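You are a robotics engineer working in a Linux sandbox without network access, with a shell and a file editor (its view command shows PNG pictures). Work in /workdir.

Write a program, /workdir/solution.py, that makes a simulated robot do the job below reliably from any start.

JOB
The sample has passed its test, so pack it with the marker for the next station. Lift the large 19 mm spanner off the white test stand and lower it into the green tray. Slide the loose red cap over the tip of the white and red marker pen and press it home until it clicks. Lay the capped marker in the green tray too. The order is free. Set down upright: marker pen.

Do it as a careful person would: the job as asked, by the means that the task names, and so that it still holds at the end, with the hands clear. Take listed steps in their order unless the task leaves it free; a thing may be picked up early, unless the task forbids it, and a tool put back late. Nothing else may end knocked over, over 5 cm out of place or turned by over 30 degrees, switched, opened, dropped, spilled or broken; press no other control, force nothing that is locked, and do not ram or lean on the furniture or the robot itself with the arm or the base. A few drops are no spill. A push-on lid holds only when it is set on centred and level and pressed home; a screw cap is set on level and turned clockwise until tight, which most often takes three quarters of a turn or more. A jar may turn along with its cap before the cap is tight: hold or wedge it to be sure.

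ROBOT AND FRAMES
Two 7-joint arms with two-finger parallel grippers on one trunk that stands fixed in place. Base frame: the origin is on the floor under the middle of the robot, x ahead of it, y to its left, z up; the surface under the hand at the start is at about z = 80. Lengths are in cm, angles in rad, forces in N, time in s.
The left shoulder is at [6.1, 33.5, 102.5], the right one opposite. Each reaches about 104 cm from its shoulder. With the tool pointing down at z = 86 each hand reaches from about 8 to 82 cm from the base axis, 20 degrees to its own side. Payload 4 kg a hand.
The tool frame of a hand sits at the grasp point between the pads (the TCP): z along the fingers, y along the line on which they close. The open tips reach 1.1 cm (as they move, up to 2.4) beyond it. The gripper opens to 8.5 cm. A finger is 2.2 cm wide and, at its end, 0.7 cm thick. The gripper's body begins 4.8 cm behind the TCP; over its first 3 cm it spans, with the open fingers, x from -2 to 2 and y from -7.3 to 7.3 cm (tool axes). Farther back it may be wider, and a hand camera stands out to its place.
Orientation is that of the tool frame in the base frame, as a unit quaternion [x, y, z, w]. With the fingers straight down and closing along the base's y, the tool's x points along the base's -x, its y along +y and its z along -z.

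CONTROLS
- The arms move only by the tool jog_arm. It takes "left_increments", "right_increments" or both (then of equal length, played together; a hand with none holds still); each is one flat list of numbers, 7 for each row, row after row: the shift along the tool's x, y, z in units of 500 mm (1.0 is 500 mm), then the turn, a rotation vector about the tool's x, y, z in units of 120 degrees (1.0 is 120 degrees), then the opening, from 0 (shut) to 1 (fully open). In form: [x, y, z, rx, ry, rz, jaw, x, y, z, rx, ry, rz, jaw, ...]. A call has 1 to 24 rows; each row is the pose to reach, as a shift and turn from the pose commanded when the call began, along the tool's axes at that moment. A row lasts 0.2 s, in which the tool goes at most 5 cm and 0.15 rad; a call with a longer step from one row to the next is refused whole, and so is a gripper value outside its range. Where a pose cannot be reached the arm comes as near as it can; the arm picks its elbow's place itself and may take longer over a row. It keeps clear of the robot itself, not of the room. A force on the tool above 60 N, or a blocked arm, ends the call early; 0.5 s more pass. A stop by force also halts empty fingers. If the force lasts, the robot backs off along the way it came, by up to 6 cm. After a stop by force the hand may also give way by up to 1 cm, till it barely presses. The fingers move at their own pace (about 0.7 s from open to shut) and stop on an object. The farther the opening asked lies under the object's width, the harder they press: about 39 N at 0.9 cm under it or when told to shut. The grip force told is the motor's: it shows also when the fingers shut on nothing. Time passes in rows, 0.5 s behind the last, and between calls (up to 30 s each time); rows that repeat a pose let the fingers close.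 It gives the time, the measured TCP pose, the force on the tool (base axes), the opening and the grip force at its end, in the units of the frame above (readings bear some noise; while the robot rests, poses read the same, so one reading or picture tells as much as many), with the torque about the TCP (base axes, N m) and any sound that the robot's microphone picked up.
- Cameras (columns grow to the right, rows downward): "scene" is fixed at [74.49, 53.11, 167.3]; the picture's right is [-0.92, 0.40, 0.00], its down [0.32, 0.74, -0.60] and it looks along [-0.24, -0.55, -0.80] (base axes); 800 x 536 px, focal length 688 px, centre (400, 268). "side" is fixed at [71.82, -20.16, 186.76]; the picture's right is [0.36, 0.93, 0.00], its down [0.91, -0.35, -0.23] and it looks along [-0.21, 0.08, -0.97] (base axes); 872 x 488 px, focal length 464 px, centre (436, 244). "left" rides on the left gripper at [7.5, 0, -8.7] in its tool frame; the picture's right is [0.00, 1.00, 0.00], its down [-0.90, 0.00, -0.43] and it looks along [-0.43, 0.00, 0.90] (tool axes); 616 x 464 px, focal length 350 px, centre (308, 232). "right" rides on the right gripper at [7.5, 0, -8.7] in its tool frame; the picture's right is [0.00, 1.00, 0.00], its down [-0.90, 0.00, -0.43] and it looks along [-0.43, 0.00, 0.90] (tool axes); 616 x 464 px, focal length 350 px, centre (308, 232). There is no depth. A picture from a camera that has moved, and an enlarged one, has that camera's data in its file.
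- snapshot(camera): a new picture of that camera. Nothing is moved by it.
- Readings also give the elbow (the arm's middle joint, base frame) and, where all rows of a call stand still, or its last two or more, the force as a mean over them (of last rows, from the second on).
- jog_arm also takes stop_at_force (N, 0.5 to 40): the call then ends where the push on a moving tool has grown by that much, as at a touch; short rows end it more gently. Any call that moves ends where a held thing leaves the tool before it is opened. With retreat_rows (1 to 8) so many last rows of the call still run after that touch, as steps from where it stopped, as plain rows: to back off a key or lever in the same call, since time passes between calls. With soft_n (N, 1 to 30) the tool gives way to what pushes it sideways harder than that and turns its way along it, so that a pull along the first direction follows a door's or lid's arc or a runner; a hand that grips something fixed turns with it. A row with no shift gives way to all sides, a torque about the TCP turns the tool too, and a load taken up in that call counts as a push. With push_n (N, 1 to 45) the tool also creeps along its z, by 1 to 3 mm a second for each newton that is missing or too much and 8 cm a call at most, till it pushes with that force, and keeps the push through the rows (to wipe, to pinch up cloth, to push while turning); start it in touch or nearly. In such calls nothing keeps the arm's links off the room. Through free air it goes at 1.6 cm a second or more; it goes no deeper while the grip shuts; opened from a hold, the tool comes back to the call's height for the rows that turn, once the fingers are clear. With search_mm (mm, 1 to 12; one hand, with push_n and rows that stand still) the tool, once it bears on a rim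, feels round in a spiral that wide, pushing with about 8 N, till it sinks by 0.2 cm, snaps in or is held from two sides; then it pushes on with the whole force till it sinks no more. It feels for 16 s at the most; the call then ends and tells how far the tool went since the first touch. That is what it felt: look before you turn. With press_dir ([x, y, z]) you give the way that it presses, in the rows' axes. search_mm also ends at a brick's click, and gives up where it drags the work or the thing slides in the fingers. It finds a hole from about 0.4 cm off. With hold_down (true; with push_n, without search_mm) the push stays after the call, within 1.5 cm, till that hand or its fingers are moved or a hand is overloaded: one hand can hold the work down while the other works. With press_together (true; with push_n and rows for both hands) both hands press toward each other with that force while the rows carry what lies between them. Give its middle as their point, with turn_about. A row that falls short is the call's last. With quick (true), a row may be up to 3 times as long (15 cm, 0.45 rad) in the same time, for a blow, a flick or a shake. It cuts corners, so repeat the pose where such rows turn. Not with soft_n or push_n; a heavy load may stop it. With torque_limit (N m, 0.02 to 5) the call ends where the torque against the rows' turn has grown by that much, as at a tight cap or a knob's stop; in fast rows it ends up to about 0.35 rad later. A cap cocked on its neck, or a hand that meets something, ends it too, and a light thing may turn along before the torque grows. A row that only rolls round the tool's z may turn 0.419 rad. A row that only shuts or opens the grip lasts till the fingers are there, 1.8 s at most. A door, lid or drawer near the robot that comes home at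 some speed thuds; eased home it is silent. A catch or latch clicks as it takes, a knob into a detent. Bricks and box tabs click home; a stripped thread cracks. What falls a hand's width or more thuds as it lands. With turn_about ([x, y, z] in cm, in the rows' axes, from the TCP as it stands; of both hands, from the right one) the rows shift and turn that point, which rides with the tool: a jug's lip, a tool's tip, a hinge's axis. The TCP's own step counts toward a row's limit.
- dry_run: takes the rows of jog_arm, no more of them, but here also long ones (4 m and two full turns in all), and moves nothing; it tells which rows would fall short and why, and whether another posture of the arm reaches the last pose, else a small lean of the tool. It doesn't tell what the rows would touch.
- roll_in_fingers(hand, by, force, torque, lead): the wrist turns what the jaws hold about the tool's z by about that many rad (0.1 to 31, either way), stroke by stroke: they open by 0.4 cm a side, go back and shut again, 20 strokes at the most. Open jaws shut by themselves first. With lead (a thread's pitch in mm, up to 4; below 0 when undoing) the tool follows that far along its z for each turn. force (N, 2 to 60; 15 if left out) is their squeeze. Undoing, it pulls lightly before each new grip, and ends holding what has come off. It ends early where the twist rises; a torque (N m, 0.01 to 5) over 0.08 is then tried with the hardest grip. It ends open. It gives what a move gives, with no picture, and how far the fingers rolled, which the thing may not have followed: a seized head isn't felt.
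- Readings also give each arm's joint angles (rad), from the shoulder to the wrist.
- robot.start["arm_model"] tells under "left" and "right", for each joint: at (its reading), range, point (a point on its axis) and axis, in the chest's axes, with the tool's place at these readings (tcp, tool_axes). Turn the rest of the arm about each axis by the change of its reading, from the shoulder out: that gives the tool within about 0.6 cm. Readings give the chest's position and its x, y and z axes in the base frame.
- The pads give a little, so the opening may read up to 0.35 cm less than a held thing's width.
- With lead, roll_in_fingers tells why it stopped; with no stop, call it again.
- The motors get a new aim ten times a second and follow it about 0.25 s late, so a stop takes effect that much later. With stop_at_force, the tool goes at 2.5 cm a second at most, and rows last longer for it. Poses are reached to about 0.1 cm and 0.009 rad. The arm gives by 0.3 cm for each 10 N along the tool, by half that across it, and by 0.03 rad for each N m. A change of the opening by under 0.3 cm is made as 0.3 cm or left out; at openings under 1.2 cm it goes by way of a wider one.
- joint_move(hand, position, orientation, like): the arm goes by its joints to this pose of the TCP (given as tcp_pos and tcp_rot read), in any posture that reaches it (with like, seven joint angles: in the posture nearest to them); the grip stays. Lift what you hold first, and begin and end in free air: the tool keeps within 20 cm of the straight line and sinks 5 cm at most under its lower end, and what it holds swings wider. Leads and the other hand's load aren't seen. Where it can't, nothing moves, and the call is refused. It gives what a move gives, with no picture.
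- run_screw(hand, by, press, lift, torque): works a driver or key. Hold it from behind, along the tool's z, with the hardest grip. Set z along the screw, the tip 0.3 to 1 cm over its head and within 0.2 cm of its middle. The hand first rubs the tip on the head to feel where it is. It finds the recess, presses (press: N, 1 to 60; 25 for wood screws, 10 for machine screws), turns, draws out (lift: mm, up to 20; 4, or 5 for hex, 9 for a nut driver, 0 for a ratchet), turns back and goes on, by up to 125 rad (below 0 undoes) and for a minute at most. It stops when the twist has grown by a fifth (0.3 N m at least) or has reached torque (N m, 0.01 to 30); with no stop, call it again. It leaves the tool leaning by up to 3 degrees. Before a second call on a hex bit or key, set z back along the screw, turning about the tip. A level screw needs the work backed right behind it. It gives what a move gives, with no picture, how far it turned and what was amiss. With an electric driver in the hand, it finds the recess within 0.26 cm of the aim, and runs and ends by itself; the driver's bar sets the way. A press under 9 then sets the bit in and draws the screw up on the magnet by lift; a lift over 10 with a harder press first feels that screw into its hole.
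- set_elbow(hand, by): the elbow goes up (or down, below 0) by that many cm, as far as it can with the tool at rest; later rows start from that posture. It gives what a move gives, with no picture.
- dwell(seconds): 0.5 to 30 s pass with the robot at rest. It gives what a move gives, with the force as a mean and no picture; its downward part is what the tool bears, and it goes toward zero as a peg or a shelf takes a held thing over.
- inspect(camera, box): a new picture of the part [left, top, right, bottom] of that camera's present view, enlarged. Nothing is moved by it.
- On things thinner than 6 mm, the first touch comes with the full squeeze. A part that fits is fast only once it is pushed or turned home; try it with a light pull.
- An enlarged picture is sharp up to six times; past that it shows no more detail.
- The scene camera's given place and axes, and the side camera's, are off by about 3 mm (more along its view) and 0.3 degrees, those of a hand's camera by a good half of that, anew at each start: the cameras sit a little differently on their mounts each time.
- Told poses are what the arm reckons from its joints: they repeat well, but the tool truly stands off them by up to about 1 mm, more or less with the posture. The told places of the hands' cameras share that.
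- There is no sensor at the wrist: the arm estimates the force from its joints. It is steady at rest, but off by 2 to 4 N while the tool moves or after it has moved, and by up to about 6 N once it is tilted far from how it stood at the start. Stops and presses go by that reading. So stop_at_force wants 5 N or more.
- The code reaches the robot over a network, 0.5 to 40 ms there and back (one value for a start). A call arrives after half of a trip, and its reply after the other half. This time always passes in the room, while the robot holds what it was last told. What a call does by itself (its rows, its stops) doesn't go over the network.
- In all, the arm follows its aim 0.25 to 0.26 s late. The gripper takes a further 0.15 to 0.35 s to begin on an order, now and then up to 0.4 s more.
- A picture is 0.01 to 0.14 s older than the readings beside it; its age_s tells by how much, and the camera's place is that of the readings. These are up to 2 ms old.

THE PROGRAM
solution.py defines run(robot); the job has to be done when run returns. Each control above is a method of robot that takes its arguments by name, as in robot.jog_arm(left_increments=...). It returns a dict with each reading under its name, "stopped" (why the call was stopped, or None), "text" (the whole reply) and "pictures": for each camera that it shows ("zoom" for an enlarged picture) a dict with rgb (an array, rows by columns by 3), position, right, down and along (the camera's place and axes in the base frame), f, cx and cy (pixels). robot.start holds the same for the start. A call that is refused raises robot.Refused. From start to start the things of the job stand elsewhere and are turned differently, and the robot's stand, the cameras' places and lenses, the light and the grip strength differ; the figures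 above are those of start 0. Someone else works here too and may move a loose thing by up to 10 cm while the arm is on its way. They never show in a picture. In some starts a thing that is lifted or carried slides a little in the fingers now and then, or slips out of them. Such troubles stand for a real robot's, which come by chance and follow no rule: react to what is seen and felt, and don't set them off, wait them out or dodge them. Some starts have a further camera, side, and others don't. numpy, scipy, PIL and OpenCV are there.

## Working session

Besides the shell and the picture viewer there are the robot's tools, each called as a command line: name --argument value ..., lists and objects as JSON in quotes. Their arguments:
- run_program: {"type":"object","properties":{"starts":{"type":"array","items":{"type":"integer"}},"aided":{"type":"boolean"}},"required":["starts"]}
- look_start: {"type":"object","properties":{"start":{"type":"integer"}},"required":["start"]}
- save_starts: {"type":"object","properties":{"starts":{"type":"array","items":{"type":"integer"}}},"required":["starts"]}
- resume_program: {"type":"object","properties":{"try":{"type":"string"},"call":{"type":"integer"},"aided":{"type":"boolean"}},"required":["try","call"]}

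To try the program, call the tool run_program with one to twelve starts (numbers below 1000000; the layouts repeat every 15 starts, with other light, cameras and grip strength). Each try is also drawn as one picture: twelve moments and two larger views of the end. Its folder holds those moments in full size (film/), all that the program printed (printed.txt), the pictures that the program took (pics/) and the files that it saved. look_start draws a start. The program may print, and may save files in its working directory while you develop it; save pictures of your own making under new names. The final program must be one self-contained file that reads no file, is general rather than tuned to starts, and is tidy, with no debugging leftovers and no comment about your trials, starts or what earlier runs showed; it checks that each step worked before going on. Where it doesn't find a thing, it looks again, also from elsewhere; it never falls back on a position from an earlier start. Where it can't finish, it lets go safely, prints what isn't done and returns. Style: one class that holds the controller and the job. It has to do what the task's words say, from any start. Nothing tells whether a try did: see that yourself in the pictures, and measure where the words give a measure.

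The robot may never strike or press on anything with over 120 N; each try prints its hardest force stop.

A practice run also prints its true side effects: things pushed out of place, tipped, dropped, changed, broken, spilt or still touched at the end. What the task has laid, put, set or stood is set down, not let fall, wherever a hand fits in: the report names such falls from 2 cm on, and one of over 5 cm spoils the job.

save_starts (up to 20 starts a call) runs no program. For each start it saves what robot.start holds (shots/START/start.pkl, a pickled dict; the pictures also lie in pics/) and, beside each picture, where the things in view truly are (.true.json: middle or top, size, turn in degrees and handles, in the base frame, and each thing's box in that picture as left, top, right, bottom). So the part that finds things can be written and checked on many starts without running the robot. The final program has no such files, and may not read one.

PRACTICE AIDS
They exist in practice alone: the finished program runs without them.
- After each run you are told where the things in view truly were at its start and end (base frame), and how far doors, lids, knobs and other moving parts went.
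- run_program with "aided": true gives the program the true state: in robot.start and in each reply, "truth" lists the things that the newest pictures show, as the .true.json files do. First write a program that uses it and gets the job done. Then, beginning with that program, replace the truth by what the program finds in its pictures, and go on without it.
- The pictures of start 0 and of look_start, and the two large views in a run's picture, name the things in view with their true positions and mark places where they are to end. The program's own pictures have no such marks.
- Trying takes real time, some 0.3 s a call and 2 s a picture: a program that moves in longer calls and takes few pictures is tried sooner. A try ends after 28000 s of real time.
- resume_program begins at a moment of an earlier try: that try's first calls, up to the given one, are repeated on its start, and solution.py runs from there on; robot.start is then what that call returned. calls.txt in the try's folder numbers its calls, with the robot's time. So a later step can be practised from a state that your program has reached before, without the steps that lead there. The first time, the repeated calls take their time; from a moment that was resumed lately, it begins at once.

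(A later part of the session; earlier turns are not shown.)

View /workdir/dev/m.png

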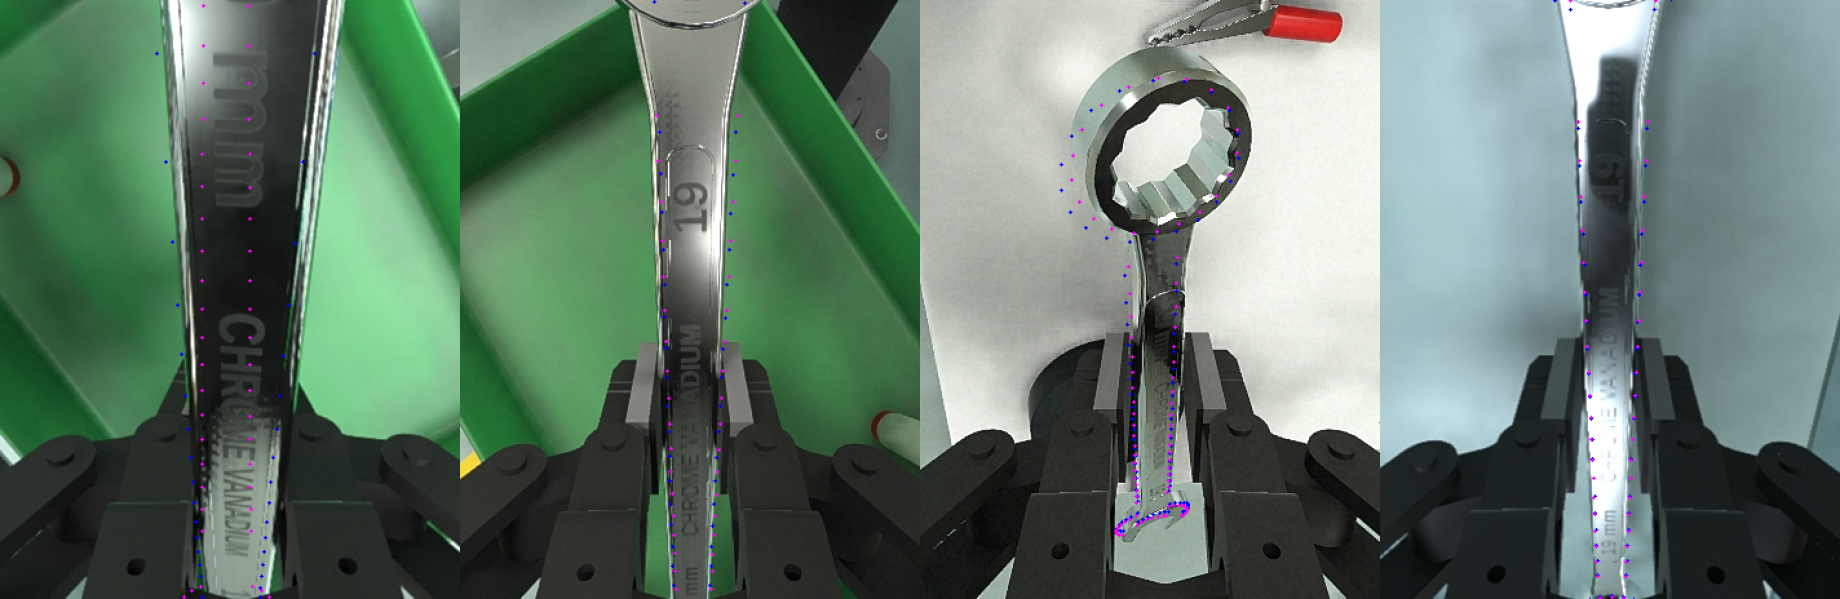

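```bash
cd /workdir; cat dev/build.sh; wc src/*.py; cat src/a_head.py
```

```text
#!/bin/sh
cd /workdir
cat src/a_head.py src/b_job.py > solution.py
[ "$1" = dev ] && cat src/hooks.py $2 >> solution.py
python3 -m py_compile solution.py && wc -l solution.py
  404  2814 20371 src/a_head.py
 1043  6414 55708 src/b_job.py
   74   671  5383 src/hooks.py
    6    34   323 src/x_117.py
    7    14   154 src/x_cap.py
   26   119  1088 src/x_drop.py
    7    19   176 src/x_flip.py
   22   132  1148 src/x_resume.py
   18   112   975 src/x_t.py
 1607 10329 85326 total
"""Cap the marker and pack it, with the spanner, into the green tray.

Lengths are in cm. A pose is a 4 x 4 matrix. A thing's x axis is its long one: toward
the marker's tip, the cap's closed end or the spanner's open jaw. The capped marker is
called the pen.
"""
from contextlib import suppress
from itertools import product

import cv2
import numpy as np
from numpy.linalg import inv, norm
from scipy import fft, ndimage
from scipy.spatial.distance import cdist
from scipy.spatial.transform import Rotation

X, Y, Z = np.eye(3)
BENCH = 80.0
AREA = np.array([[30.0, -65.0], [100.0, 75.0]])     # the part of the room that is searched
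RIGHTMOST = -59                                     # the hands stay to the left of this y
CLUTTER = 11                                        # how tall unknown things are taken to be
MARGIN = 1.5                                        # room that is kept round a moving hand
SIDE = {"left": 1, "right": -1}
OTHER = {"left": "right", "right": "left"}
OPEN = 8.5
PINCH = 1.4 * Z                                     # where the pads hold a thing, in the tool's frame
UPPER_ARM, FOREARM, HAND = 42.1, 31.4, 31.0
PLAIN_POSTURE = [0, 0.4, 0, 1.3, 0, 1.4, 0]         # joint angles with the elbow up and nothing wound
BARRED = 1000                                       # the cost of what can't be done
STANDOFF = 12                                       # from how far a hand closes in on a thing
# Lookouts for the left camera (mirrored for the right one): its place and what it looks at.
POSTS = [((63, 12, BENCH + 42), (68, 13)), ((64, 42, BENCH + 38), (70, 48)),
         ((58, 5, BENCH + 34), (58, 0)), ((54, 8, BENCH + 36), (58, -25))]
PARKING = ((60, 41, BENCH + 40), (61, 34))

RED, GREEN, PLAIN = range(3)                        # what an outline encloses
# Round things as cylinders along x: from, to, radius, colour.
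BARREL = [(-5.9, -5.1, 0.9, RED), (-5.1, 2.8, 0.9, PLAIN)]
ROUND = {
    "marker": BARREL + [(2.8, 4.9, 0.65, PLAIN), (4.9, 5.9, 0.2, RED)],
    "pen": BARREL + [(2.9, 7.3, 0.9, RED)],
    "cap": [(-2.2, 2.2, 0.9, RED)],
}
CAP_AT_NIB, CAP_HOME = 8.1, 5.1                     # places of the cap along the marker
CAP_FRONT = -0.6                                    # up to here the cap sticks out of the fingers
LYING = {"marker": 0.9, "pen": 0.9, "cap": 0.9, "spanner": 0.5}     # height of the long axis
# How lying things are gripped: the places along them, the best place, the best lean in
# degrees, and the costs of having the camera toward +x and toward -x.
LYING_GRASPS = {"marker": (np.arange(-4.5, 1.6, 0.5), 0.5, 0, (0, 1)), "cap": ([0.3, 0.6], 0.6, 35, (3, 0)),
                "pen": (np.arange(1, 6), 5, 35, (0, 0.5)), "spanner": (np.arange(-7, 6, 0.5), 0, 0, (0, 0))}
TRAY = np.array([13.5, 10.0, 6.0])                  # half length, half width, height
TRAY_WALL, TRAY_FLOOR = 0.3, 0.4
PLATE_TOP, PAD_TOP, PAD_RADIUS = 83.8, 85.15, 3.05  # the test stand's plate and its rubber pad
# The test stand's measuring head and post, as balls, from the top of the pad.
STAND = np.array([(0, -1.6, 11, 1.6), (0, -1.9, 13, 1.9), (4.2, -1.3, 18.5, 3.8), (4.2, -1, 13, 2.5),
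                  (8, 0, 13.5, 2.5), (12, 1.5, 13.5, 2.5), *((16, 2.8, z, 3) for z in range(7, 30, 4))])
BALANCE = 0.8                                       # where the spanner's weight bears on the pad
SEEN = {"marker": 0.14, "pen": 0.17, "cap": 0.27, "spanner": 0.15, "tray": 0.14}    # least match


def unit(v):
    return v / np.maximum(norm(v, axis=-1, keepdims=True), 1e-9)


def pose(place=(0, 0, 0), turn=(0, 0, 0)):
    """The pose (or poses) of a place and a rotation vector."""
    rotation = Rotation.from_rotvec(turn).as_matrix()
    result = np.zeros(np.broadcast_shapes(np.shape(place)[:-1], rotation.shape[:-2]) + (4, 4))
    result[..., :3, :3], result[..., :3, 3], result[..., 3, 3] = rotation, place, 1
    return result


def turned(axis, degrees):
    return pose(turn=np.multiply.outer(np.radians(degrees), axis))


def carried(poses, points):
    """Points given in the frame of each pose, in the frame that the poses are given in."""
    return points @ np.swapaxes(poses[..., :3, :3], -1, -2) + poses[..., None, :3, 3]


def moved(change, balls):
    return np.column_stack([carried(change, balls[:, :3]), balls[:, 3]])


def raised(poses, height):
    return pose((0, 0, height)) @ poses


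def backed(tools, distance):
    return tools @ pose((0, 0, -distance))


def gap_between(a, b):
    """The distance and the angle in degrees between poses."""
    change = inv(a) @ b
    cosine = (np.trace(change, axis1=-2, axis2=-1) - 2) / 2
    return norm(change[..., :3, 3], axis=-1), np.degrees(np.arccos(np.clip(cosine, -1, 1)))


def swing(start, end):
    """The shortest turn from one direction to another, as a rotation vector."""
    axis = np.cross(start, end)
    return unit(axis) * np.arctan2(norm(axis), start @ end)


def stands(thing):
    return thing[..., 2, 0] > 0.97


def propped(thing):
    return (abs(thing[..., 2, 0]) > 0.01) & ~stands(thing)


def hand_balls(opening):
    """The gripper, its camera and the wrist as balls (x, y, z, radius) in the tool's frame."""
    tip, half = finger_tip(opening), opening / 2
    finger = [(x, half + 0.35, tip - z, 0.45) for x in (-0.65, 0.65) for z in (0.45, 1.8, 3.2)]
    finger += [(0, half + 1.2, tip - 4.8, 1.4), (0, 3.2 + 0.6 * half, tip - 6.6, 1.4),
               (0, 4.8 + 0.25 * half, -6.5, 1.5), (0, 3.4, -8.5, 2.0), (6, 2.2, -15.5, 3.0)]
    body = [(0, 0, -8.5, 3.6), (0, 0, -12, 3.9), (-4.2, 0, -9.2, 2.0), (-4.2, 0, -11.5, 2.0),
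            (8, 0, -10, 2.4), *((0, 0, -z, 4.7) for z in range(16, 35, 4))]
    return np.vstack([finger, np.multiply(finger, (1, -1, 1, 1)), body])


def finger_tip(opening):
    return 2.4 - 1.3 * (opening / OPEN) ** 2


def thing_balls(name):
    if name == "spanner":
        return np.array([(*point[:2], 0, 0.35) for point in OUTLINES[name][0][::2]])
    start, end = ROUND[name][0][0], ROUND[name][-1][1]
    return np.array([(x, 0, 0, 0.9) for x in np.linspace(start + 0.9, end - 0.9, 7)])


def project(picture, points):
    """Pixel places of points; not a number behind the camera."""
    local = (points - picture["position"]) @ picture["axes"]
    scale = picture["f"] / np.where(local[..., 2:] > 1, local[..., 2:], np.nan)
    return local[..., :2] * scale + (picture["cx"] - 0.5, picture["cy"] - 0.5)


def sample(image, pixels):
    """The image's values at a 2-D array of pixel places; not a number outside it."""
    pixels = np.nan_to_num(pixels, nan=-9).astype(np.float32)
    return cv2.remap(image, pixels, None, cv2.INTER_LINEAR, borderValue=(np.nan,) * 4)


def in_view(picture, points):
    pixels = project(picture, points)
    return ((pixels > 0) & (pixels < picture["rgb"].shape[1::-1])).all(axis=-1)


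def outline(name):
    """Points, tangents, colours and part numbers along a thing's edges.

    The edges run anticlockwise round what they enclose, as seen from the thing's +z.
    Of the rims of a round thing, only the half on that side is given.
    """
    def arc(centre, first, second, start, end, count):
        angles = np.radians(np.linspace(start, end, count + 1))[:, None]
        return centre + first * np.cos(angles) + second * np.sin(angles)

    parts = []
    for start, end, radius, colour in ROUND.get(name, ()):
        edge = np.linspace((start, -radius, 0), (end, -radius, 0), 5 + int(2 * (end - start)))
        sides = [edge, edge[::-1] * (1, -1, 1)]
        rim = 0.94 * radius
        rims = [arc(s * X, rim * Z, way * rim * Y, -70, 70, 2 + int(7 * radius))
                for s, way in ((start, -1), (end, 1)) if colour == RED]
        groups = [[stroke] for stroke in sides + rims] if rims and end - start > 2 else [sides + rims]
        parts += [(colour, strokes) for strokes in groups]
    if name == "spanner":
        shaft = np.linspace((-9.5, 0.52, 0), (7, 0.78, 0), 21)
        half = [shaft[:11], shaft[10:], arc(10.65 * X, 2 * X, 2 * Y, 55, 160, 10)]
        ring = [arc(-11.45 * X + 0.15 * Z, 1.43 * X, 1.43 * Y, a, a + 90, 5) for a in range(45, 360, 90)]
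        root = arc(11.1 * X, X, Y, 115, 245, 7)
        parts = [(PLAIN, [stroke]) for stroke in (*half, *(h * (1, -1, 1) for h in half), *ring, root)]
    if name == "jaw":       # the spanner's open jaw is slanted, which tells its two faces apart
        flats = [np.linspace((0, y, 0), (1.7, y, 0), 8) for y in (-1.1, -0.95, -0.8, 0.8, 0.95, 1.1)]
        parts = [(PLAIN, [carried(pose(11 * X) @ turned(Z, -15), flat) for flat in flats])]
    if name == "tray":
        corners = np.array([(1, 1), (-1, 1), (-1, -1), (1, -1)]) * TRAY[:2]
        parts = [(GREEN, [np.linspace((*corners[i - 1], z), (*corners[i], z), 13) for z in (0, TRAY[2])])
                 for i in range(4)]
    rows = [((a + b) / 2, unit(b - a), colour, number)
            for number, (colour, strokes) in enumerate(parts)
            for stroke in strokes for a, b in zip(stroke, stroke[1:])]
    return [np.array(column) for column in zip(*rows)]


OUTLINES = {name: outline(name) for name in (*LYING, "jaw", "tray")}


def prepared(picture):
    """A picture with its layers: redness, greenness and the doubled direction of its edges."""
    r, g, b = cv2.split(cv2.GaussianBlur(picture["rgb"].astype(np.float32), (0, 0), 0.7))
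    shades = cv2.merge([np.log(r + g + b + 60), np.log((g + 20) / (r + 20))])
    shades -= cv2.GaussianBlur(shades, (0, 0), 2.5)
    slope = np.gradient(shades, axis=1) + 1j * np.gradient(shades, axis=0)
    power = (abs(slope) ** 2).sum(axis=-1).astype(np.float32)
    edges = (slope ** 2).sum(axis=-1) / (power / 2 + cv2.GaussianBlur(power, (0, 0), 2.5) + 0.015 ** 2)
    layers = np.dstack([np.clip(3.5 * (r - np.maximum(g, b)) / (r + 40) - 0.1, 0, 1),
                        np.clip(8 * (g - np.maximum(r, b)) / (g + 30) - 0.5, 0, 1),
                        edges.real, edges.imag]).astype(np.float32)
    axes = np.column_stack([picture[key] for key in ("right", "down", "along")])
    return dict(picture, layers={0: layers}, axes=axes)


def blurred(picture, pixels):
    """The picture's layers blurred by about so many pixels, and the blur that was used."""
    blur = 2.0 ** np.clip(np.round(np.log2(pixels)), 0, 5)
    if blur not in picture["layers"]:
        picture["layers"][blur] = cv2.GaussianBlur(picture["layers"][0], (0, 0), blur)
    return picture["layers"][blur], blur


def evidence(name, poses, picture, slack):
    """How well each outline point, at each pose, lies on an edge of its kind (up to 1)."""
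    points, tangents, colours, _ = OUTLINES[name]
    if name in ROUND:
        eye = carried(inv(poses), picture["position"][None])[:, 0]
        poses = poses @ pose(turn=np.outer(np.arctan2(-eye[:, 1], eye[:, 2]), X))
        # An end that faces the camera is bounded by the far half of its rim.
        first, last = ROUND[name][0][0], ROUND[name][-1][1]
        facing = np.isclose(points[:, 0], np.clip(eye[:, :1], first, last))
        mirror = np.where(facing[..., None], (1, 1, -1), 1)
        points, tangents = points * mirror, tangents * mirror
    pixels = project(picture, carried(poses, points))
    along = unit(project(picture, carried(poses, points + 0.1 * tangents)) - pixels)
    distance = np.median(norm(poses[:, :3, 3] - picture["position"], axis=1))
    layers, blur = blurred(picture, slack * picture["f"] / distance)
    across = along[..., ::-1] * (-1, 1)
    step = sample(layers, pixels - 1.5 * blur * across) - sample(layers, pixels + 1.5 * blur * across)
    edge = sample(layers, pixels)[..., 2:] @ (1, -1j) * (across @ (1, 1j)) ** 2
    return np.choose(colours, (step[..., RED], step[..., GREEN], edge.real * blur ** 0.3))


def pooled(views):
    """The mean over the views that show a point, counting for less where they are few."""
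    return np.nansum(views, axis=0) / (np.isfinite(views).sum(axis=0) + 0.5)


def combined(parts, weights=None):
    """One score from those of a thing's parts, which is high only where all are seen."""
    return np.exp(np.average(np.log(np.maximum(parts, 0) + 0.03), axis=0, weights=weights)) - 0.03


def match(name, poses, pictures, slack=0.1, up_to=np.inf, covered=None):
    """How well the pictures show the thing, up to a place along its x, at each pose.

    Some of its parts may lie outside the pictures or, but for a marker's tail, at covered points.
    """
    views = np.array([evidence(name, poses, picture, slack) for picture in pictures])
    points, _, _, parts = OUTLINES[name]
    if covered:
        views[:, covered(carried(poses, points)) & ((points[:, 0] > 0) | (name == "spanner"))] = np.nan
    used = points[:, 0] < up_to
    members = used & (parts == np.unique(parts[used])[:, None])
    members = members / members.sum(axis=1, keepdims=True)
    shown = members @ np.isfinite(views).any(axis=0).T + 1e-6
    return combined(members @ pooled(views).T / shown, shown) * np.minimum(shown.mean(axis=0) / 0.6, 1) ** 2


def fit(name, guess, pictures, spread, slack=0.4, frame=None, **limits):
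    """The pose near the guess that matches best.

    The spread is in cm along, and degrees about, the axes of the frame, or else of the guess.
    """
    def varied(draws):
        return frame @ pose(*np.hsplit(draws * spread, 2)) @ inv(frame) @ guess

    frame = guess if frame is None else frame
    random = np.random.default_rng(0)
    spread = np.array(spread) * np.repeat((1, np.pi / 180), 3)
    mean, cover = np.zeros(6), np.eye(6)
    for step in np.geomspace(slack, 0.05, 14):
        draws = np.clip(random.multivariate_normal(mean, cover, 160), -4, 4)
        scores = match(name, varied(draws), pictures, step, **limits)
        best = draws[np.argsort(0.0005 * (draws ** 2).sum(axis=1) - scores)[:20]]
        cover = 0.3 * cover + 0.7 * (best - mean).T @ (best - mean) / len(best)
        mean = best.mean(axis=0)
    return varied(mean)


def level_grid(cell, height, area=AREA):
    axes = [np.arange(low, high, cell) for low, high in area.T]
    return np.stack(np.meshgrid(*axes, height, indexing="ij"), axis=-1)


def patches(pictures, colour, height, area):
    """Where the patches of a colour would be if they were at that height."""
    places = []
    for picture in pictures:
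        mask = (picture["layers"][0][..., colour] > 0.5).astype(np.uint8)
        _, _, stats, centres = cv2.connectedComponentsWithStats(mask)
        for count, centre in zip(stats[1:, cv2.CC_STAT_AREA], centres[1:]):
            ray = picture["axes"] @ (*(centre + 0.5 - (picture["cx"], picture["cy"])), picture["f"])
            size = (height - picture["position"][2]) / ray[2]
            place = picture["position"] + size * ray
            sized = 0.15 < count * size ** 2 < 30 if colour == RED else count * size ** 2 > 60
            if (size > 0 and sized and (np.clip(place[:2], *area) == place[:2]).all()
                    and all(norm(place - known) > 0.4 for known in places)):
                places.append(place)
    return places


def spanner_guesses(pictures, height, area, cell=0.4):
    """The level poses at that height where the edges of all pictures best form a spanner."""
    grid = level_grid(cell, height, area)[:, :, 0]
    views = []
    for picture in pictures:
        pixels = project(picture, grid)
        layers, _ = blurred(picture, 0.15 * picture["f"] / max(picture["position"][2] - height, 5))
        edges = sample(layers, pixels)[..., 2:] @ (1, 1j)
        normal = np.sqrt(edges).conj()
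        slope = [(normal * (np.gradient(pixels, axis=i) @ (1, 1j))).real for i in (0, 1)]
        views.append(abs(edges) * np.exp(2j * np.arctan2(slope[1], slope[0])))
    size = [fft.next_fast_len(n) for n in grid.shape[:2]]
    spectrum = fft.fft2(pooled(views).astype(np.complex64), size)
    points, tangents, _, parts = OUTLINES["spanner"]
    headings = np.arange(0, 360, 3)
    scores = []
    for spin in np.exp(1j * np.radians(headings)):
        places = np.round(points @ (1, 1j, 0) * spin / cell)
        stencils = np.zeros((parts.max() + 1, *size), np.complex64)
        np.add.at(stencils, (parts, places.real.astype(int), places.imag.astype(int)),
                  -(tangents @ (1, 1j, 0) * spin) ** 2 / np.bincount(parts)[parts])
        scores.append(combined(fft.ifft2(spectrum * fft.fft2(stencils).conj()).real))
    scores = np.array(scores)[:, :len(grid), :grid.shape[1]]
    best = scores.max(axis=0)
    peaks = np.argwhere(best == ndimage.maximum_filter(best, 9))
    peaks = peaks[np.argsort(-best[tuple(peaks.T)])[:6]]
    return [pose(grid[i, j]) @ turned(Z, headings[scores[:, i, j].argmax()]) for i, j in peaks]


def guesses(name, pictures, area):
    """Poses in the area at which the pictures may show the thing: level, propped up or upright."""
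    if name == "tray":
        return [pose((*place[:2], BENCH)) @ turned(Z, heading) for heading in range(0, 180, 15)
                for place in patches(pictures, GREEN, BENCH + TRAY[2] / 2, area)]
    found = []
    if name == "spanner":
        leans = [pose(end * X) @ turned(Z, heading) @ turned(Y, np.sign(end) * rise) @ pose(-end * X)
                 for end, heading, rise in product((-12, 11.5), range(-6, 7, 3), range(6, 49, 6))]
        for floor in (BENCH, BENCH + 2, PLATE_TOP, PAD_TOP):
            for guess in spanner_guesses(pictures, floor + 0.6, area):
                found.extend(guess @ [np.eye(4), *leans])
        return found
    headings = turned(Z, np.arange(0, 360, 15 if name == "cap" else 5))
    first, last = ROUND[name][0][0], ROUND[name][-1][1]
    rises = range(-45, 61, 15) if name == "pen" else [0]
    for middle in [(start + end) / 2 for start, end, _, colour in ROUND[name] if colour == RED]:
        for floor, rise in [(PLATE_TOP, 0), (BENCH, 90), *((BENCH, rise) for rise in rises)]:
            sine = np.sin(np.radians(rise))
            height = floor + LYING[name] * np.sqrt(1 - sine ** 2) + middle * sine - min(first * sine, last * sine)
            turns = headings[:1 if rise == 90 else None] @ turned(Y, -rise) @ pose(-middle * X)
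            for place in patches(pictures, RED, height + 0.2, area):
                found.extend(pose(place) @ turns)
    return found


def hollowness(cap, picture):
    """How much darker the middle of the cap's end at -x is than its rim (0 for the closed end)."""
    radii = np.array([0.15, 0.3, 0.45, 0.8])[:, None, None]
    rings = radii * turned(X, np.arange(0, 360, 15))[:, :3, 2] + ROUND["cap"][0][0] * X
    red = sample(picture["rgb"][..., 0].astype(np.float32), project(picture, carried(cap, rings)))
    return 1 - np.percentile(red[:3], 25) / np.median(red[3])


def tray_pixels(picture, tray):
    """Which pixels show the tray."""
    corners = np.array(list(product((-1, 1), (-1, 1), (0, 1)))) * (TRAY + 0.5)
    pixels = project(picture, carried(tray, corners))
    hull = np.zeros(picture["rgb"].shape[:2], np.uint8)
    if np.isfinite(pixels).all():
        cv2.fillConvexPoly(hull, cv2.convexHull(pixels.astype(np.int32)), 1)
    return (hull > 0) & (picture["layers"][0][..., GREEN] > 0.5)


def bare_pixels(picture, seeds):
    """Which pixels show the bare bench: those joined to the seeds by an even, like colour."""
    shades = np.log(cv2.GaussianBlur(picture["rgb"].astype(np.float32), (0, 0), 1.2) + 20)
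    pixels = project(picture, seeds[None])
    seen = np.isfinite(sample(shades, pixels)[0, :, 0])
    if seen.sum() < 30:
        return np.zeros(shades.shape[:2], bool)
    at = tuple(np.round(pixels[0, seen]).astype(int).T[::-1])
    shades -= np.median(shades[at], axis=0)
    light = shades.mean(axis=-1)
    slope = np.hypot(*np.gradient(light - cv2.GaussianBlur(light, (0, 0), 4)))
    like = (norm(shades - light[..., None], axis=-1) < 0.06) & (light > -0.7) & (slope < 0.008)
    labels, _ = ndimage.label(ndimage.binary_opening(like, iterations=2))
    seeded = np.bincount(labels[at], minlength=labels.max() + 1) >= min(0.08 * seen.sum(), 25)
    return ndimage.binary_dilation(seeded[labels] & (labels > 0), iterations=2)


def seen_through(pictures, masks, points):
    """Whether at least two of the pictures have their mask behind each point of a grid."""
    rows = points.reshape(len(points), -1, 3)
    votes = sum(sample(mask.astype(np.float32), project(picture, rows)) > 0.5
                for picture, mask in zip(pictures, masks))
    return votes.reshape(points.shape[:-1]) >= 2
```

```bash
cd /workdir; sed -n 1,420p src/b_job.py
```

```text
class Packer:
    """The controller and the job. A step that doesn't work out raises RuntimeError."""

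    def __init__(self, robot):
        self.robot = robot
        self.now = robot.start
        self.opening = {hand: min(self.now[hand + "_width"], OPEN) for hand in SIDE}
        self.shoulder = {
            hand: self.now["chest position"]
            + np.dot(self.now["arm_model"][hand]["point"][1], self.now["chest axes"]) for hand in SIDE}
        self.first_pictures = {name: prepared(p) for name, p in self.now["pictures"].items()}
        self.first_tools = {hand: self.tool(hand) for hand in SIDE}
        self.held = dict.fromkeys(SIDE)     # hand -> the name of what it holds
        self.grip = {}                      # hand -> that thing's pose in the tool's frame
        self.rests = {}                     # name -> pose, of the things whose place is known
        self.lost = {}                      # name -> where it was last, of the others
        self.missing = []                   # a name for each search that was in vain
        self.set_down = set()               # what was set down by hand, rather than let fall
        self.failed = []                    # poses, of tools and things, that didn't work out
        self.capped = False
        self.clicked = False
        self.face_down = False              # whether the spanner was last seen upside down
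        self.pad = None                     # the top of the test stand's pad
        self.bare = None                    # map of the bare bench
        self.front = None                   # x of its front edge
        self.field = None                   # distances to the things that stand on it

    # ---- Moving ----

    def tool(self, hand):
        turn = Rotation.from_quat(self.now[hand + "_tcp_rot"]).as_rotvec()
        return pose(self.now[hand + "_tcp_pos"], turn)

    def held_pose(self, hand):
        return self.tool(hand) @ self.grip[hand]

    def load(self, hand, tools):
        """Points of the held thing, for each pose of the tool."""
        return carried(tools @ self.grip[hand], thing_balls(self.held[hand])[:, :3])

    def rows(self, hand, path):
        steps = inv(self.tool(hand)) @ np.array(path)
        turns = Rotation.from_matrix(steps[:, :3, :3]).as_rotvec()
        for before, turn in zip(turns, turns[1:]):
            if norm(turn - before) > np.pi:     # keep counting past a half turn
                turn -= 2 * np.pi * unit(turn)
        jaws = np.full((len(steps), 1), self.opening[hand] / OPEN)
        rows = np.hstack([steps[:, :3, 3] / 50, turns / np.radians(120), jaws])
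        return {hand + "_increments": rows.ravel().tolist()}

    def jog(self, hand, path, **options):
        """Play a path, a pose a row. Returns why it was stopped, if it was."""
        for first in range(0, len(path), 22):
            rows = path[first:first + 22]
            self.now = self.robot.jog_arm(**self.rows(hand, rows), **options)
            heard = "".join(self.now["text"].split("heard")[1:])
            self.clicked |= "snap" in heard or "click" in heard
            self.check_holds()
            if self.now["stopped"]:
                return self.now["stopped"]
            distance, angle = gap_between(self.tool(hand), rows[-1])
            if "out of reach" in self.now["text"] and (distance > 0.7 or angle > 3):
                return "out of reach"
        return None

    def check_holds(self):
        for hand, name in self.held.items():
            if name and self.now[hand + "_width"] < 0.8:
                self.held[hand] = None
                self.lost[name] = self.held_pose(hand)[:3, 3]
                raise RuntimeError(f"the {name} slipped out of the {hand} hand")

    def follow(self, hand, path):
        """Play a path; if it is stopped, come a little way back along it."""
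        passed = np.vstack([[self.tool(hand)], path])
        trouble = self.jog(hand, path)
        if trouble:
            reached = np.argmin(np.add(*gap_between(self.tool(hand), passed)))
            self.jog(hand, self.line(hand, self.tool(hand), passed[max(reached - 3, 0)], 1.2))
            raise RuntimeError(f"the {hand} arm didn't get there ({trouble})")

    def posture(self, hand, tools):
        """The arm's stretch, its wrist's bend and roll and its upper arm's lean, with the elbow up."""
        arm = backed(tools, HAND)[..., :3, 3] - self.shoulder[hand]
        stretch, line = norm(arm, axis=-1, keepdims=True), unit(arm)
        cosine = np.clip((FOREARM ** 2 + stretch ** 2 - UPPER_ARM ** 2) / (2 * FOREARM * stretch), -1, 1)
        forearm = line * cosine - unit(Z - line * line[..., 2:]) * np.sqrt(1 - cosine ** 2)
        x, y, z = np.einsum("...ji,...j->i...", tools[..., :3, :3], forearm)
        lean = ((arm - FOREARM * forearm) * unit(line * (1, 1, 0))).sum(axis=-1) / UPPER_ARM
        return stretch[..., 0], np.arccos(np.clip(z, -1, 1)), -SIDE[hand] * np.arctan2(y, x), lean

    def strain(self, hand, tools):
        """A cost that grows toward the limits of the arm, and as its wrist comes near the bench."""
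        stretch, bend, roll, lean = self.posture(hand, tools)
        excess = [(stretch - 66) / 7, (40 - stretch) / 5, (bend - 1.75) / 0.3, (0.45 - bend) / 0.25,
                  (abs(roll) - 1.6) / 1.5, (abs(roll) - 2.3) / 0.35, (0.3 - lean) / 0.2,
                  (BENCH + 15 - backed(tools, HAND)[..., 2, 3]) / 3]
        beyond = (stretch > 71.8) | (bend > 2.0) | (abs(roll) > 2.85)
        return (np.maximum(excess, 0) ** 2).sum(axis=0) + BARRED * beyond

    def line(self, hand, start, end, pace):
        """Poses along a straight line; the hand rolls the way round that its wrist allows."""
        lean = swing(start[:3, 2], end[:3, 2])
        rest = inv(pose(turn=lean) @ start) @ end
        short = np.arctan2(rest[1, 0], rest[0, 0])
        unturned = gap_between(start, self.tool(hand))[1] < 5
        wrist = self.now[hand + "_joint angles"][6] if unturned else self.posture(hand, start)[2]
        paths = []
        for roll in (short, short - np.copysign(2 * np.pi, short)):
            turn = np.hypot(norm(lean), roll)
            count = max(norm(end[:3, 3] - start[:3, 3]) / pace, turn / min(pace / 20, 0.125))
            shares = np.linspace(0, 1, int(count) + 2)[1:, None]
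            paths.append(pose(turn=shares * lean) @ start @ pose(turn=shares * roll * Z))
            paths[-1][:, :3, 3] = start[:3, 3] + shares * (end - start)[:3, 3]
            if abs(roll) < 0.3 or abs(np.unwrap([wrist, *self.posture(hand, paths[-1])[2]])[-1]) < np.pi + 0.01:
                return paths[-1]
        return paths[0]

    def move(self, hand, goal, pace=1.2):
        self.follow(hand, self.line(hand, self.tool(hand), goal, pace))

    def feel(self, hand, goal, pace=0.5):
        """Move straight toward the goal until something is touched. Returns the way left."""
        for _ in range(3):
            start = self.tool(hand)
            if not self.jog(hand, self.line(hand, start, goal, pace), stop_at_force=6):
                return 0.0
            rest = gap_between(self.tool(hand), goal)[0]
            if rest < 1 or gap_between(start, self.tool(hand))[0] < 0.6:
                break
        return rest

    def set_opening(self, hand, opening):
        self.opening[hand] = opening
        self.jog(hand, [self.tool(hand)])

    # ---- Keeping clear ----

    def tray_depth(self, points):
        """How far inside the tray's inner walls points are, seen from above."""
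        if "tray" not in self.rests:
            return np.full(points.shape[:-1], -99.0)
        local = carried(inv(self.rests["tray"]), points)
        return (TRAY[:2] - TRAY_WALL - abs(local[..., :2])).min(axis=-1)

    def room(self, points):
        """The distance from points to what stands fixed on the bench."""
        if self.field is None:
            return np.full(points.shape[:-1], 99.0)
        cells = np.moveaxis(points - (*AREA[0], BENCH + 0.5), -1, 0)
        room = ndimage.map_coordinates(self.field, cells, order=1, mode="nearest")
        return np.maximum(room, self.tray_depth(points) + 1)

    def loose_balls(self, without=None):
        return [moved(thing, thing_balls(name))
                for name, thing in self.rests.items() if name in LYING and name != without]

    def balls(self, hand, opening=None):
        """The hand and what it holds as balls in the tool's frame."""
        balls = hand_balls(opening or max(self.opening[hand], self.now[hand + "_width"]))
        if self.held[hand]:
            balls = np.vstack([balls, moved(self.grip[hand], thing_balls(self.held[hand]))])
        return balls

    def clearance(self, points, without=None, others=()):
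        """The distance from points to all that is on the bench, but for one thing, and to other balls."""
        wall = np.hypot(abs(self.tray_depth(points) + TRAY_WALL / 2) - TRAY_WALL / 2,
                        np.maximum(points[..., 2] - BENCH - TRAY[2], 0))
        room = np.min([wall, self.room(points), points[..., 1] - RIGHTMOST], axis=0)
        others = [*others, *self.loose_balls(without)]
        if self.pad is not None:
            others.append(STAND + (*self.pad, 0))
        for balls in others:
            gaps = cdist(points.reshape(-1, 3), balls[:, :3]) - balls[:, 3]
            room = np.minimum(room, gaps.min(axis=1).reshape(room.shape))
        return room

    def crowding(self, hand, tools, opening=None, target=None, low=False, alone=False):
        """By how much the hand at each pose lacks its margin to the things round it.

        The target is not kept clear of, nor is the other arm if alone; low lets the hand
        come down to the bench.
        """
        balls, mate = self.balls(hand, opening), OTHER[hand]
        points = carried(tools, balls[:, :3])
        wrist = backed(self.tool(mate), HAND)[:3, 3]
        arm = [moved(self.tool(mate), self.balls(mate)) + (0, 0, 0, 1),
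               np.linspace((*wrist, 8), (*self.now[mate + "_elbow"], 8), 5)]
        room = np.minimum(self.clearance(points, target, () if alone else arm),
                          points[..., 2] - BENCH + low * MARGIN)
        return np.maximum(MARGIN - (room - balls[:, 3]).min(axis=-1), 0)

    def ways(self, hand, goal):
        """Paths up, over and down to the goal; they may swerve, and turn and raise a long load on the way."""
        def through(*poses):
            return np.vstack([self.line(hand, a, b, pace) for a, b in zip(poses, poses[1:])])

        start = self.tool(hand)
        pace = 2.0 if self.held[hand] else 3.2
        twists, arches = ((0, 20, -20, 40, -40), (0, 6)) if self.held[hand] == "spanner" else ([0], [0])
        for rise in (0, 2, 4, 6, 8, 11, 14, 18, 23):
            height = min(start[2, 3], goal[2, 3]) + rise
            first, last = (raised(end, max(height - end[2, 3], 0)) for end in (start, goal))
            up, over, down = through(start, first), through(first, last), through(last, goal)
            yield np.vstack([up, over, down])
            thirds = over[[len(over) // 4, len(over) * 2 // 3]]
            aside = np.cross((last - first)[:3, 3], Z)
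            for swerve, twist, arch in product((0, 0.12, -0.12, 0.25, -0.25), twists, arches):
                if (swerve or twist or arch) and len(over) > 3:
                    bends = turned(Z, twist) @ thirds
                    bends[:, :3, 3] = thirds[:, :3, 3] + swerve * aside + arch * Z
                    yield np.vstack([up, through(first, *bends, last), down])
            if not self.held[hand] and rise in (0, 11):
                yield np.vstack([up, through(first, self.home(hand), goal)])

    def hazard(self, hand, path):
        """A cost for carrying a load high, near the bench's edge or over things it could sag or fall on."""
        load = self.load(hand, path)
        below = load * (1, 1, 0) + (BENCH + 8) * Z
        over_things = np.maximum(8 - self.room(below).min(axis=1), 1.5 * self.near("pen", below, 4))
        by_edge = np.maximum(self.front + 8 - load[..., 0].mean(axis=1), 0)
        costs = 0.04 * np.maximum(over_things, 0) ** 2 + 0.05 * by_edge
        if self.held[hand] == "spanner":
            sagged = load - norm(load - carried(path, PINCH[None]), axis=-1, keepdims=True) / 4 * Z
            room = np.minimum(self.clearance(sagged), sagged[..., 2] - self.ground(load))
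            costs += 0.3 * np.maximum(1.5 - room.min(axis=1), 0) ** 2
        return 0.15 * load[..., 2].max() + costs.sum()

    def home(self, hand):
        return pose((50, 26 * SIDE[hand], BENCH + 30)) @ turned(X, 180)

    def route(self, hand, goal, onward=(), careful=True):
        """The best path to the goal that the arm can follow; careful ones touch nothing."""
        ends = np.array([self.tool(hand), goal])
        at_ends = self.crowding(hand, ends)
        options = []
        for path in self.ways(hand, goal):
            places = path[:, :3, 3]
            crowding = self.crowding(hand, path)
            allowed = ((cdist(places, ends[:, :3, 3]) < 8) * at_ends).max(axis=1) + 0.2
            if careful and (crowding > np.maximum(allowed, MARGIN - 0.3)).any():
                continue
            cost = (3 * (crowding ** 2).sum() + 3 * (self.strain(hand, path) >= BARRED).sum()
                    + 0.03 * norm(np.diff(places, axis=0), axis=1).sum())
            if self.held[hand]:
                cost += self.hazard(hand, path)
            options.append((cost, path))
        options.sort(key=lambda option: option[0])
        for _, path in options[:2] + options[4:12:6]:
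            picks = np.unique(np.linspace(0, len(path) - 1, 23).round().astype(int))
            if "short" not in self.robot.dry_run(**self.rows(hand, [*path[picks], *onward]))["text"]:
                return path
        return None

    def untwist(self, hand):
        """Take a twisted arm high over the bench and into a plain posture. Returns whether it moved."""
        joints = abs(np.array(self.now[hand + "_joint angles"]))
        if joints[[0, 2, 4, 6]].max() < (1.8 if self.held[hand] else 0.8):
            return False
        home, tool = self.home(hand), self.tool(hand)
        shift = (home - tool)[:3, 3]
        for aloft in (pose(shift) @ tool, raised(tool, max(shift[2], 0))):
            path = self.route(hand, aloft)
            if path is not None:
                self.follow(hand, path)
                with suppress(self.robot.Refused):
                    self.now = self.robot.joint_move(
                        hand=hand, position=home[:3, 3].tolist(), like=PLAIN_POSTURE,
                        orientation=Rotation.from_matrix(home[:3, :3]).as_quat().tolist())
                self.check_holds()
                return True
        return False

    def go(self, hand, goal):
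        path = self.route(hand, goal)
        if path is None and self.untwist(hand):
            path = self.route(hand, goal)
        if path is None and not self.held[hand]:
            path = self.route(hand, goal, careful=False)
        if path is None:
            raise RuntimeError(f"the {hand} hand has no free way")
        self.follow(hand, path)

    def misgiving(self, tools):
        """A cost for being like poses that didn't work out."""
        gaps = [gap_between(failed, tools) for failed in self.failed]
        return sum(4 * np.exp(-(distance / 2) ** 2 - (angle / 15) ** 2) for distance, angle in gaps)

    def approach(self, hand, tools, standoffs, costs, limit=25, **clearance):
        """Go to the standoff of the best of these poses. Returns its index, or None if none is good."""
        distance, angle = gap_between(self.tool(hand), standoffs)
        costs = (costs + self.strain(hand, tools) + self.strain(hand, standoffs) / 3
                 + self.misgiving(tools) + distance / 200 + angle / 400)
        best = np.argsort(costs)[:1500]
        for share, weight in ((0, 2), (0.3, 1), (0.6, 1), (1, 1)):
            passing = tools[best] + share * (standoffs[best] - tools[best])
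            costs[best] += weight * self.crowding(hand, passing, low=True, **clearance) ** 2
        best = best[np.argsort(costs[best])]
        best = best[costs[best] <= limit]
        best = [best[rank] for rank in (0, 1, 4, 12, 30, 70) if rank < len(best)]
        for last_try in (False, True):
            for index in best:
                path = self.route(hand, standoffs[index], [tools[index]])
                if path is not None:
                    self.follow(hand, path)
                    return index
            if last_try or not (best and self.untwist(hand)):
                return None

    def make_way(self, hand, point):
        """Take a hand out of the way of the other one, which is to work at the point."""
        if not self.held[hand]:
            self.park(hand)
        elif SIDE[hand] * (self.tool(hand)[1, 3] - point[1]) < 17:
            ahead, aside, up = np.array(list(product((7, 11, 15), (19, 23, 28), (6, 9, 13, 19)))).T
            tools = np.tile(self.tool(hand), (len(up), 1, 1))
            tools[:, :3, 3] = np.column_stack([self.front + ahead, point[1] + SIDE[hand] * aside, BENCH + up])
            self.approach(hand, tools, tools, up / 6 + abs(ahead - 12) / 8 + abs(aside - 23) / 8)

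    # ---- Looking ----

    def camera(self, hand):
        """The present place and lens of a hand's camera."""
        first = self.first_pictures[hand]
        change = self.tool(hand) @ inv(self.first_tools[hand])
        return dict(first, position=carried(change, first["position"][None])[0],
                    axes=change[:3, :3] @ first["axes"])

    def snapshot(self, camera):
        return prepared(self.robot.snapshot(camera=camera)["pictures"][camera])

    def look(self, point, radius, hands=SIDE):
        """Pictures of the point's surroundings from each hand's camera that has it in view."""
        pictures = []
        for hand in hands:
            camera = self.camera(hand)
            if not in_view(camera, point):
                continue
            size, pixel = camera["rgb"].shape[1::-1], project(camera, point)
            half = radius * camera["f"] / norm(point - camera["position"])
            if half > size[1] / 2.5:
                pictures.append(self.snapshot(hand))
            else:
                box = np.clip([pixel - half, pixel + half], 0, size).astype(int).ravel().tolist()
                pictures.append(prepared(self.robot.inspect(camera=hand, box=box)["pictures"]["zoom"]))
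        return pictures

    def aiming(self, hand, eye, target):
        """The tool's pose at which its camera looks from the eye at the target."""
        along = unit(np.subtract(target, eye))
        right = unit(np.cross(along, Z + unit((eye - self.shoulder[hand]) * (1, 1, 0))))
        first = self.first_pictures[hand]
        wanted, known = pose(eye), pose(first["position"])
        wanted[:3, :3] = np.column_stack([right, np.cross(along, right), along])
        known[:3, :3] = first["axes"]
        return wanted @ inv(known) @ self.first_tools[hand]

    def take_post(self, hand, eye, target):
        """Bring an empty hand's camera to a lookout given for the left side."""
        mirror = (1, SIDE[hand], 1)
        goal = self.aiming(hand, np.multiply(eye, mirror), np.multiply((*target, BENCH), mirror))
        if gap_between(self.tool(hand), goal)[0] > 1:
            self.opening[hand] = OPEN
            self.go(hand, goal)

    def park(self, hand):
        if not self.held[hand]:
            self.take_post(hand, *PARKING)

    def watch(self, hand, point, distances=(33, 42, 52, 62), leans=(10, 22, 35, 50), sides=range(0, 360, 30),
              unlike=()):
        """Point an empty hand's camera at the point: near, steeply, and unlike these pictures."""
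        distance, lean, side = np.array(list(product(distances, leans, sides))).T
        eyes = point + distance[:, None] * (turned(Z, side) @ turned(Y, lean))[:, :3, 2]
        tools = np.array([self.aiming(hand, eye, point) for eye in eyes])
        crossed = np.maximum(24 - SIDE[hand] * (eyes[:, 1] - self.tool(OTHER[hand])[1, 3]), 0)
        costs = distance / 20 + lean / 40 + crossed / 3
        for picture in unlike:
            costs += np.maximum(0.5 - norm(unit(eyes - point) - unit(picture["position"] - point), axis=1), 0) * 30
        self.opening[hand] = OPEN
        return self.approach(hand, tools, tools, costs) is not None

    def sweep(self, posts):
        """Pictures from the empty hands at each of these lookouts and from their parking places."""
        pictures = []
        for hand in SIDE:
            if not self.held[hand]:
                for eye, target in (*posts, PARKING):
                    self.attempt(self.take_post, hand, eye, target)
                    pictures.append(self.snapshot(hand))
        return pictures

    def ground(self, points):
        """The height of the highest known surface below each point."""
        depth = self.tray_depth(points)
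        level = BENCH + TRAY_FLOOR * (depth > 0)
        off = 0 if self.pad is None else norm((points - self.pad)[..., :2], axis=-1)
        for top, over in ((PLATE_TOP, off < 12), (PAD_TOP, off < PAD_RADIUS + 1.3),
                          (BENCH + TRAY[2], abs(depth + TRAY_WALL / 2) < 0.8)):
            level[over & (points[..., 2] > top - 0.5)] = top
        return level

    def covered(self, points):
        """Which points lie on the bench under something."""
        return (self.room(points) < 0) & (points[..., 2] < BENCH + 2.5)

    def can_rest(self, name, poses):
        """At which poses the thing is on the bench, not inside anything and, if tilted, borne by something."""
        points = carried(poses, thing_balls(name)[:, :3])
        buried = self.room(points) < -0.3
        in_plate = (self.room(points * (1, 1, 0)) < -1.2) & (abs(points[..., 2] - PLATE_TOP + 1) < 0.8)
        aloft = points[..., 2] > points[..., 2].min(axis=1, keepdims=True) + 0.7
        touching = (self.clearance(points, name) < 2.2) | (points[..., 2] - self.ground(points) < 0.9)
        borne = (aloft & touching).any(axis=1) & (buried.mean(axis=1) < 0.3) & (in_plate.sum(axis=1) < 2)
        on_bench = (poses[:, 0, 3] > self.front - 2) | (self.tray_depth(poses[:, :3, 3]) > 0)
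        return on_bench & np.where(propped(poses), borne, buried.mean(axis=1) < 0.7)

    def refined(self, name, guess, pictures):
```

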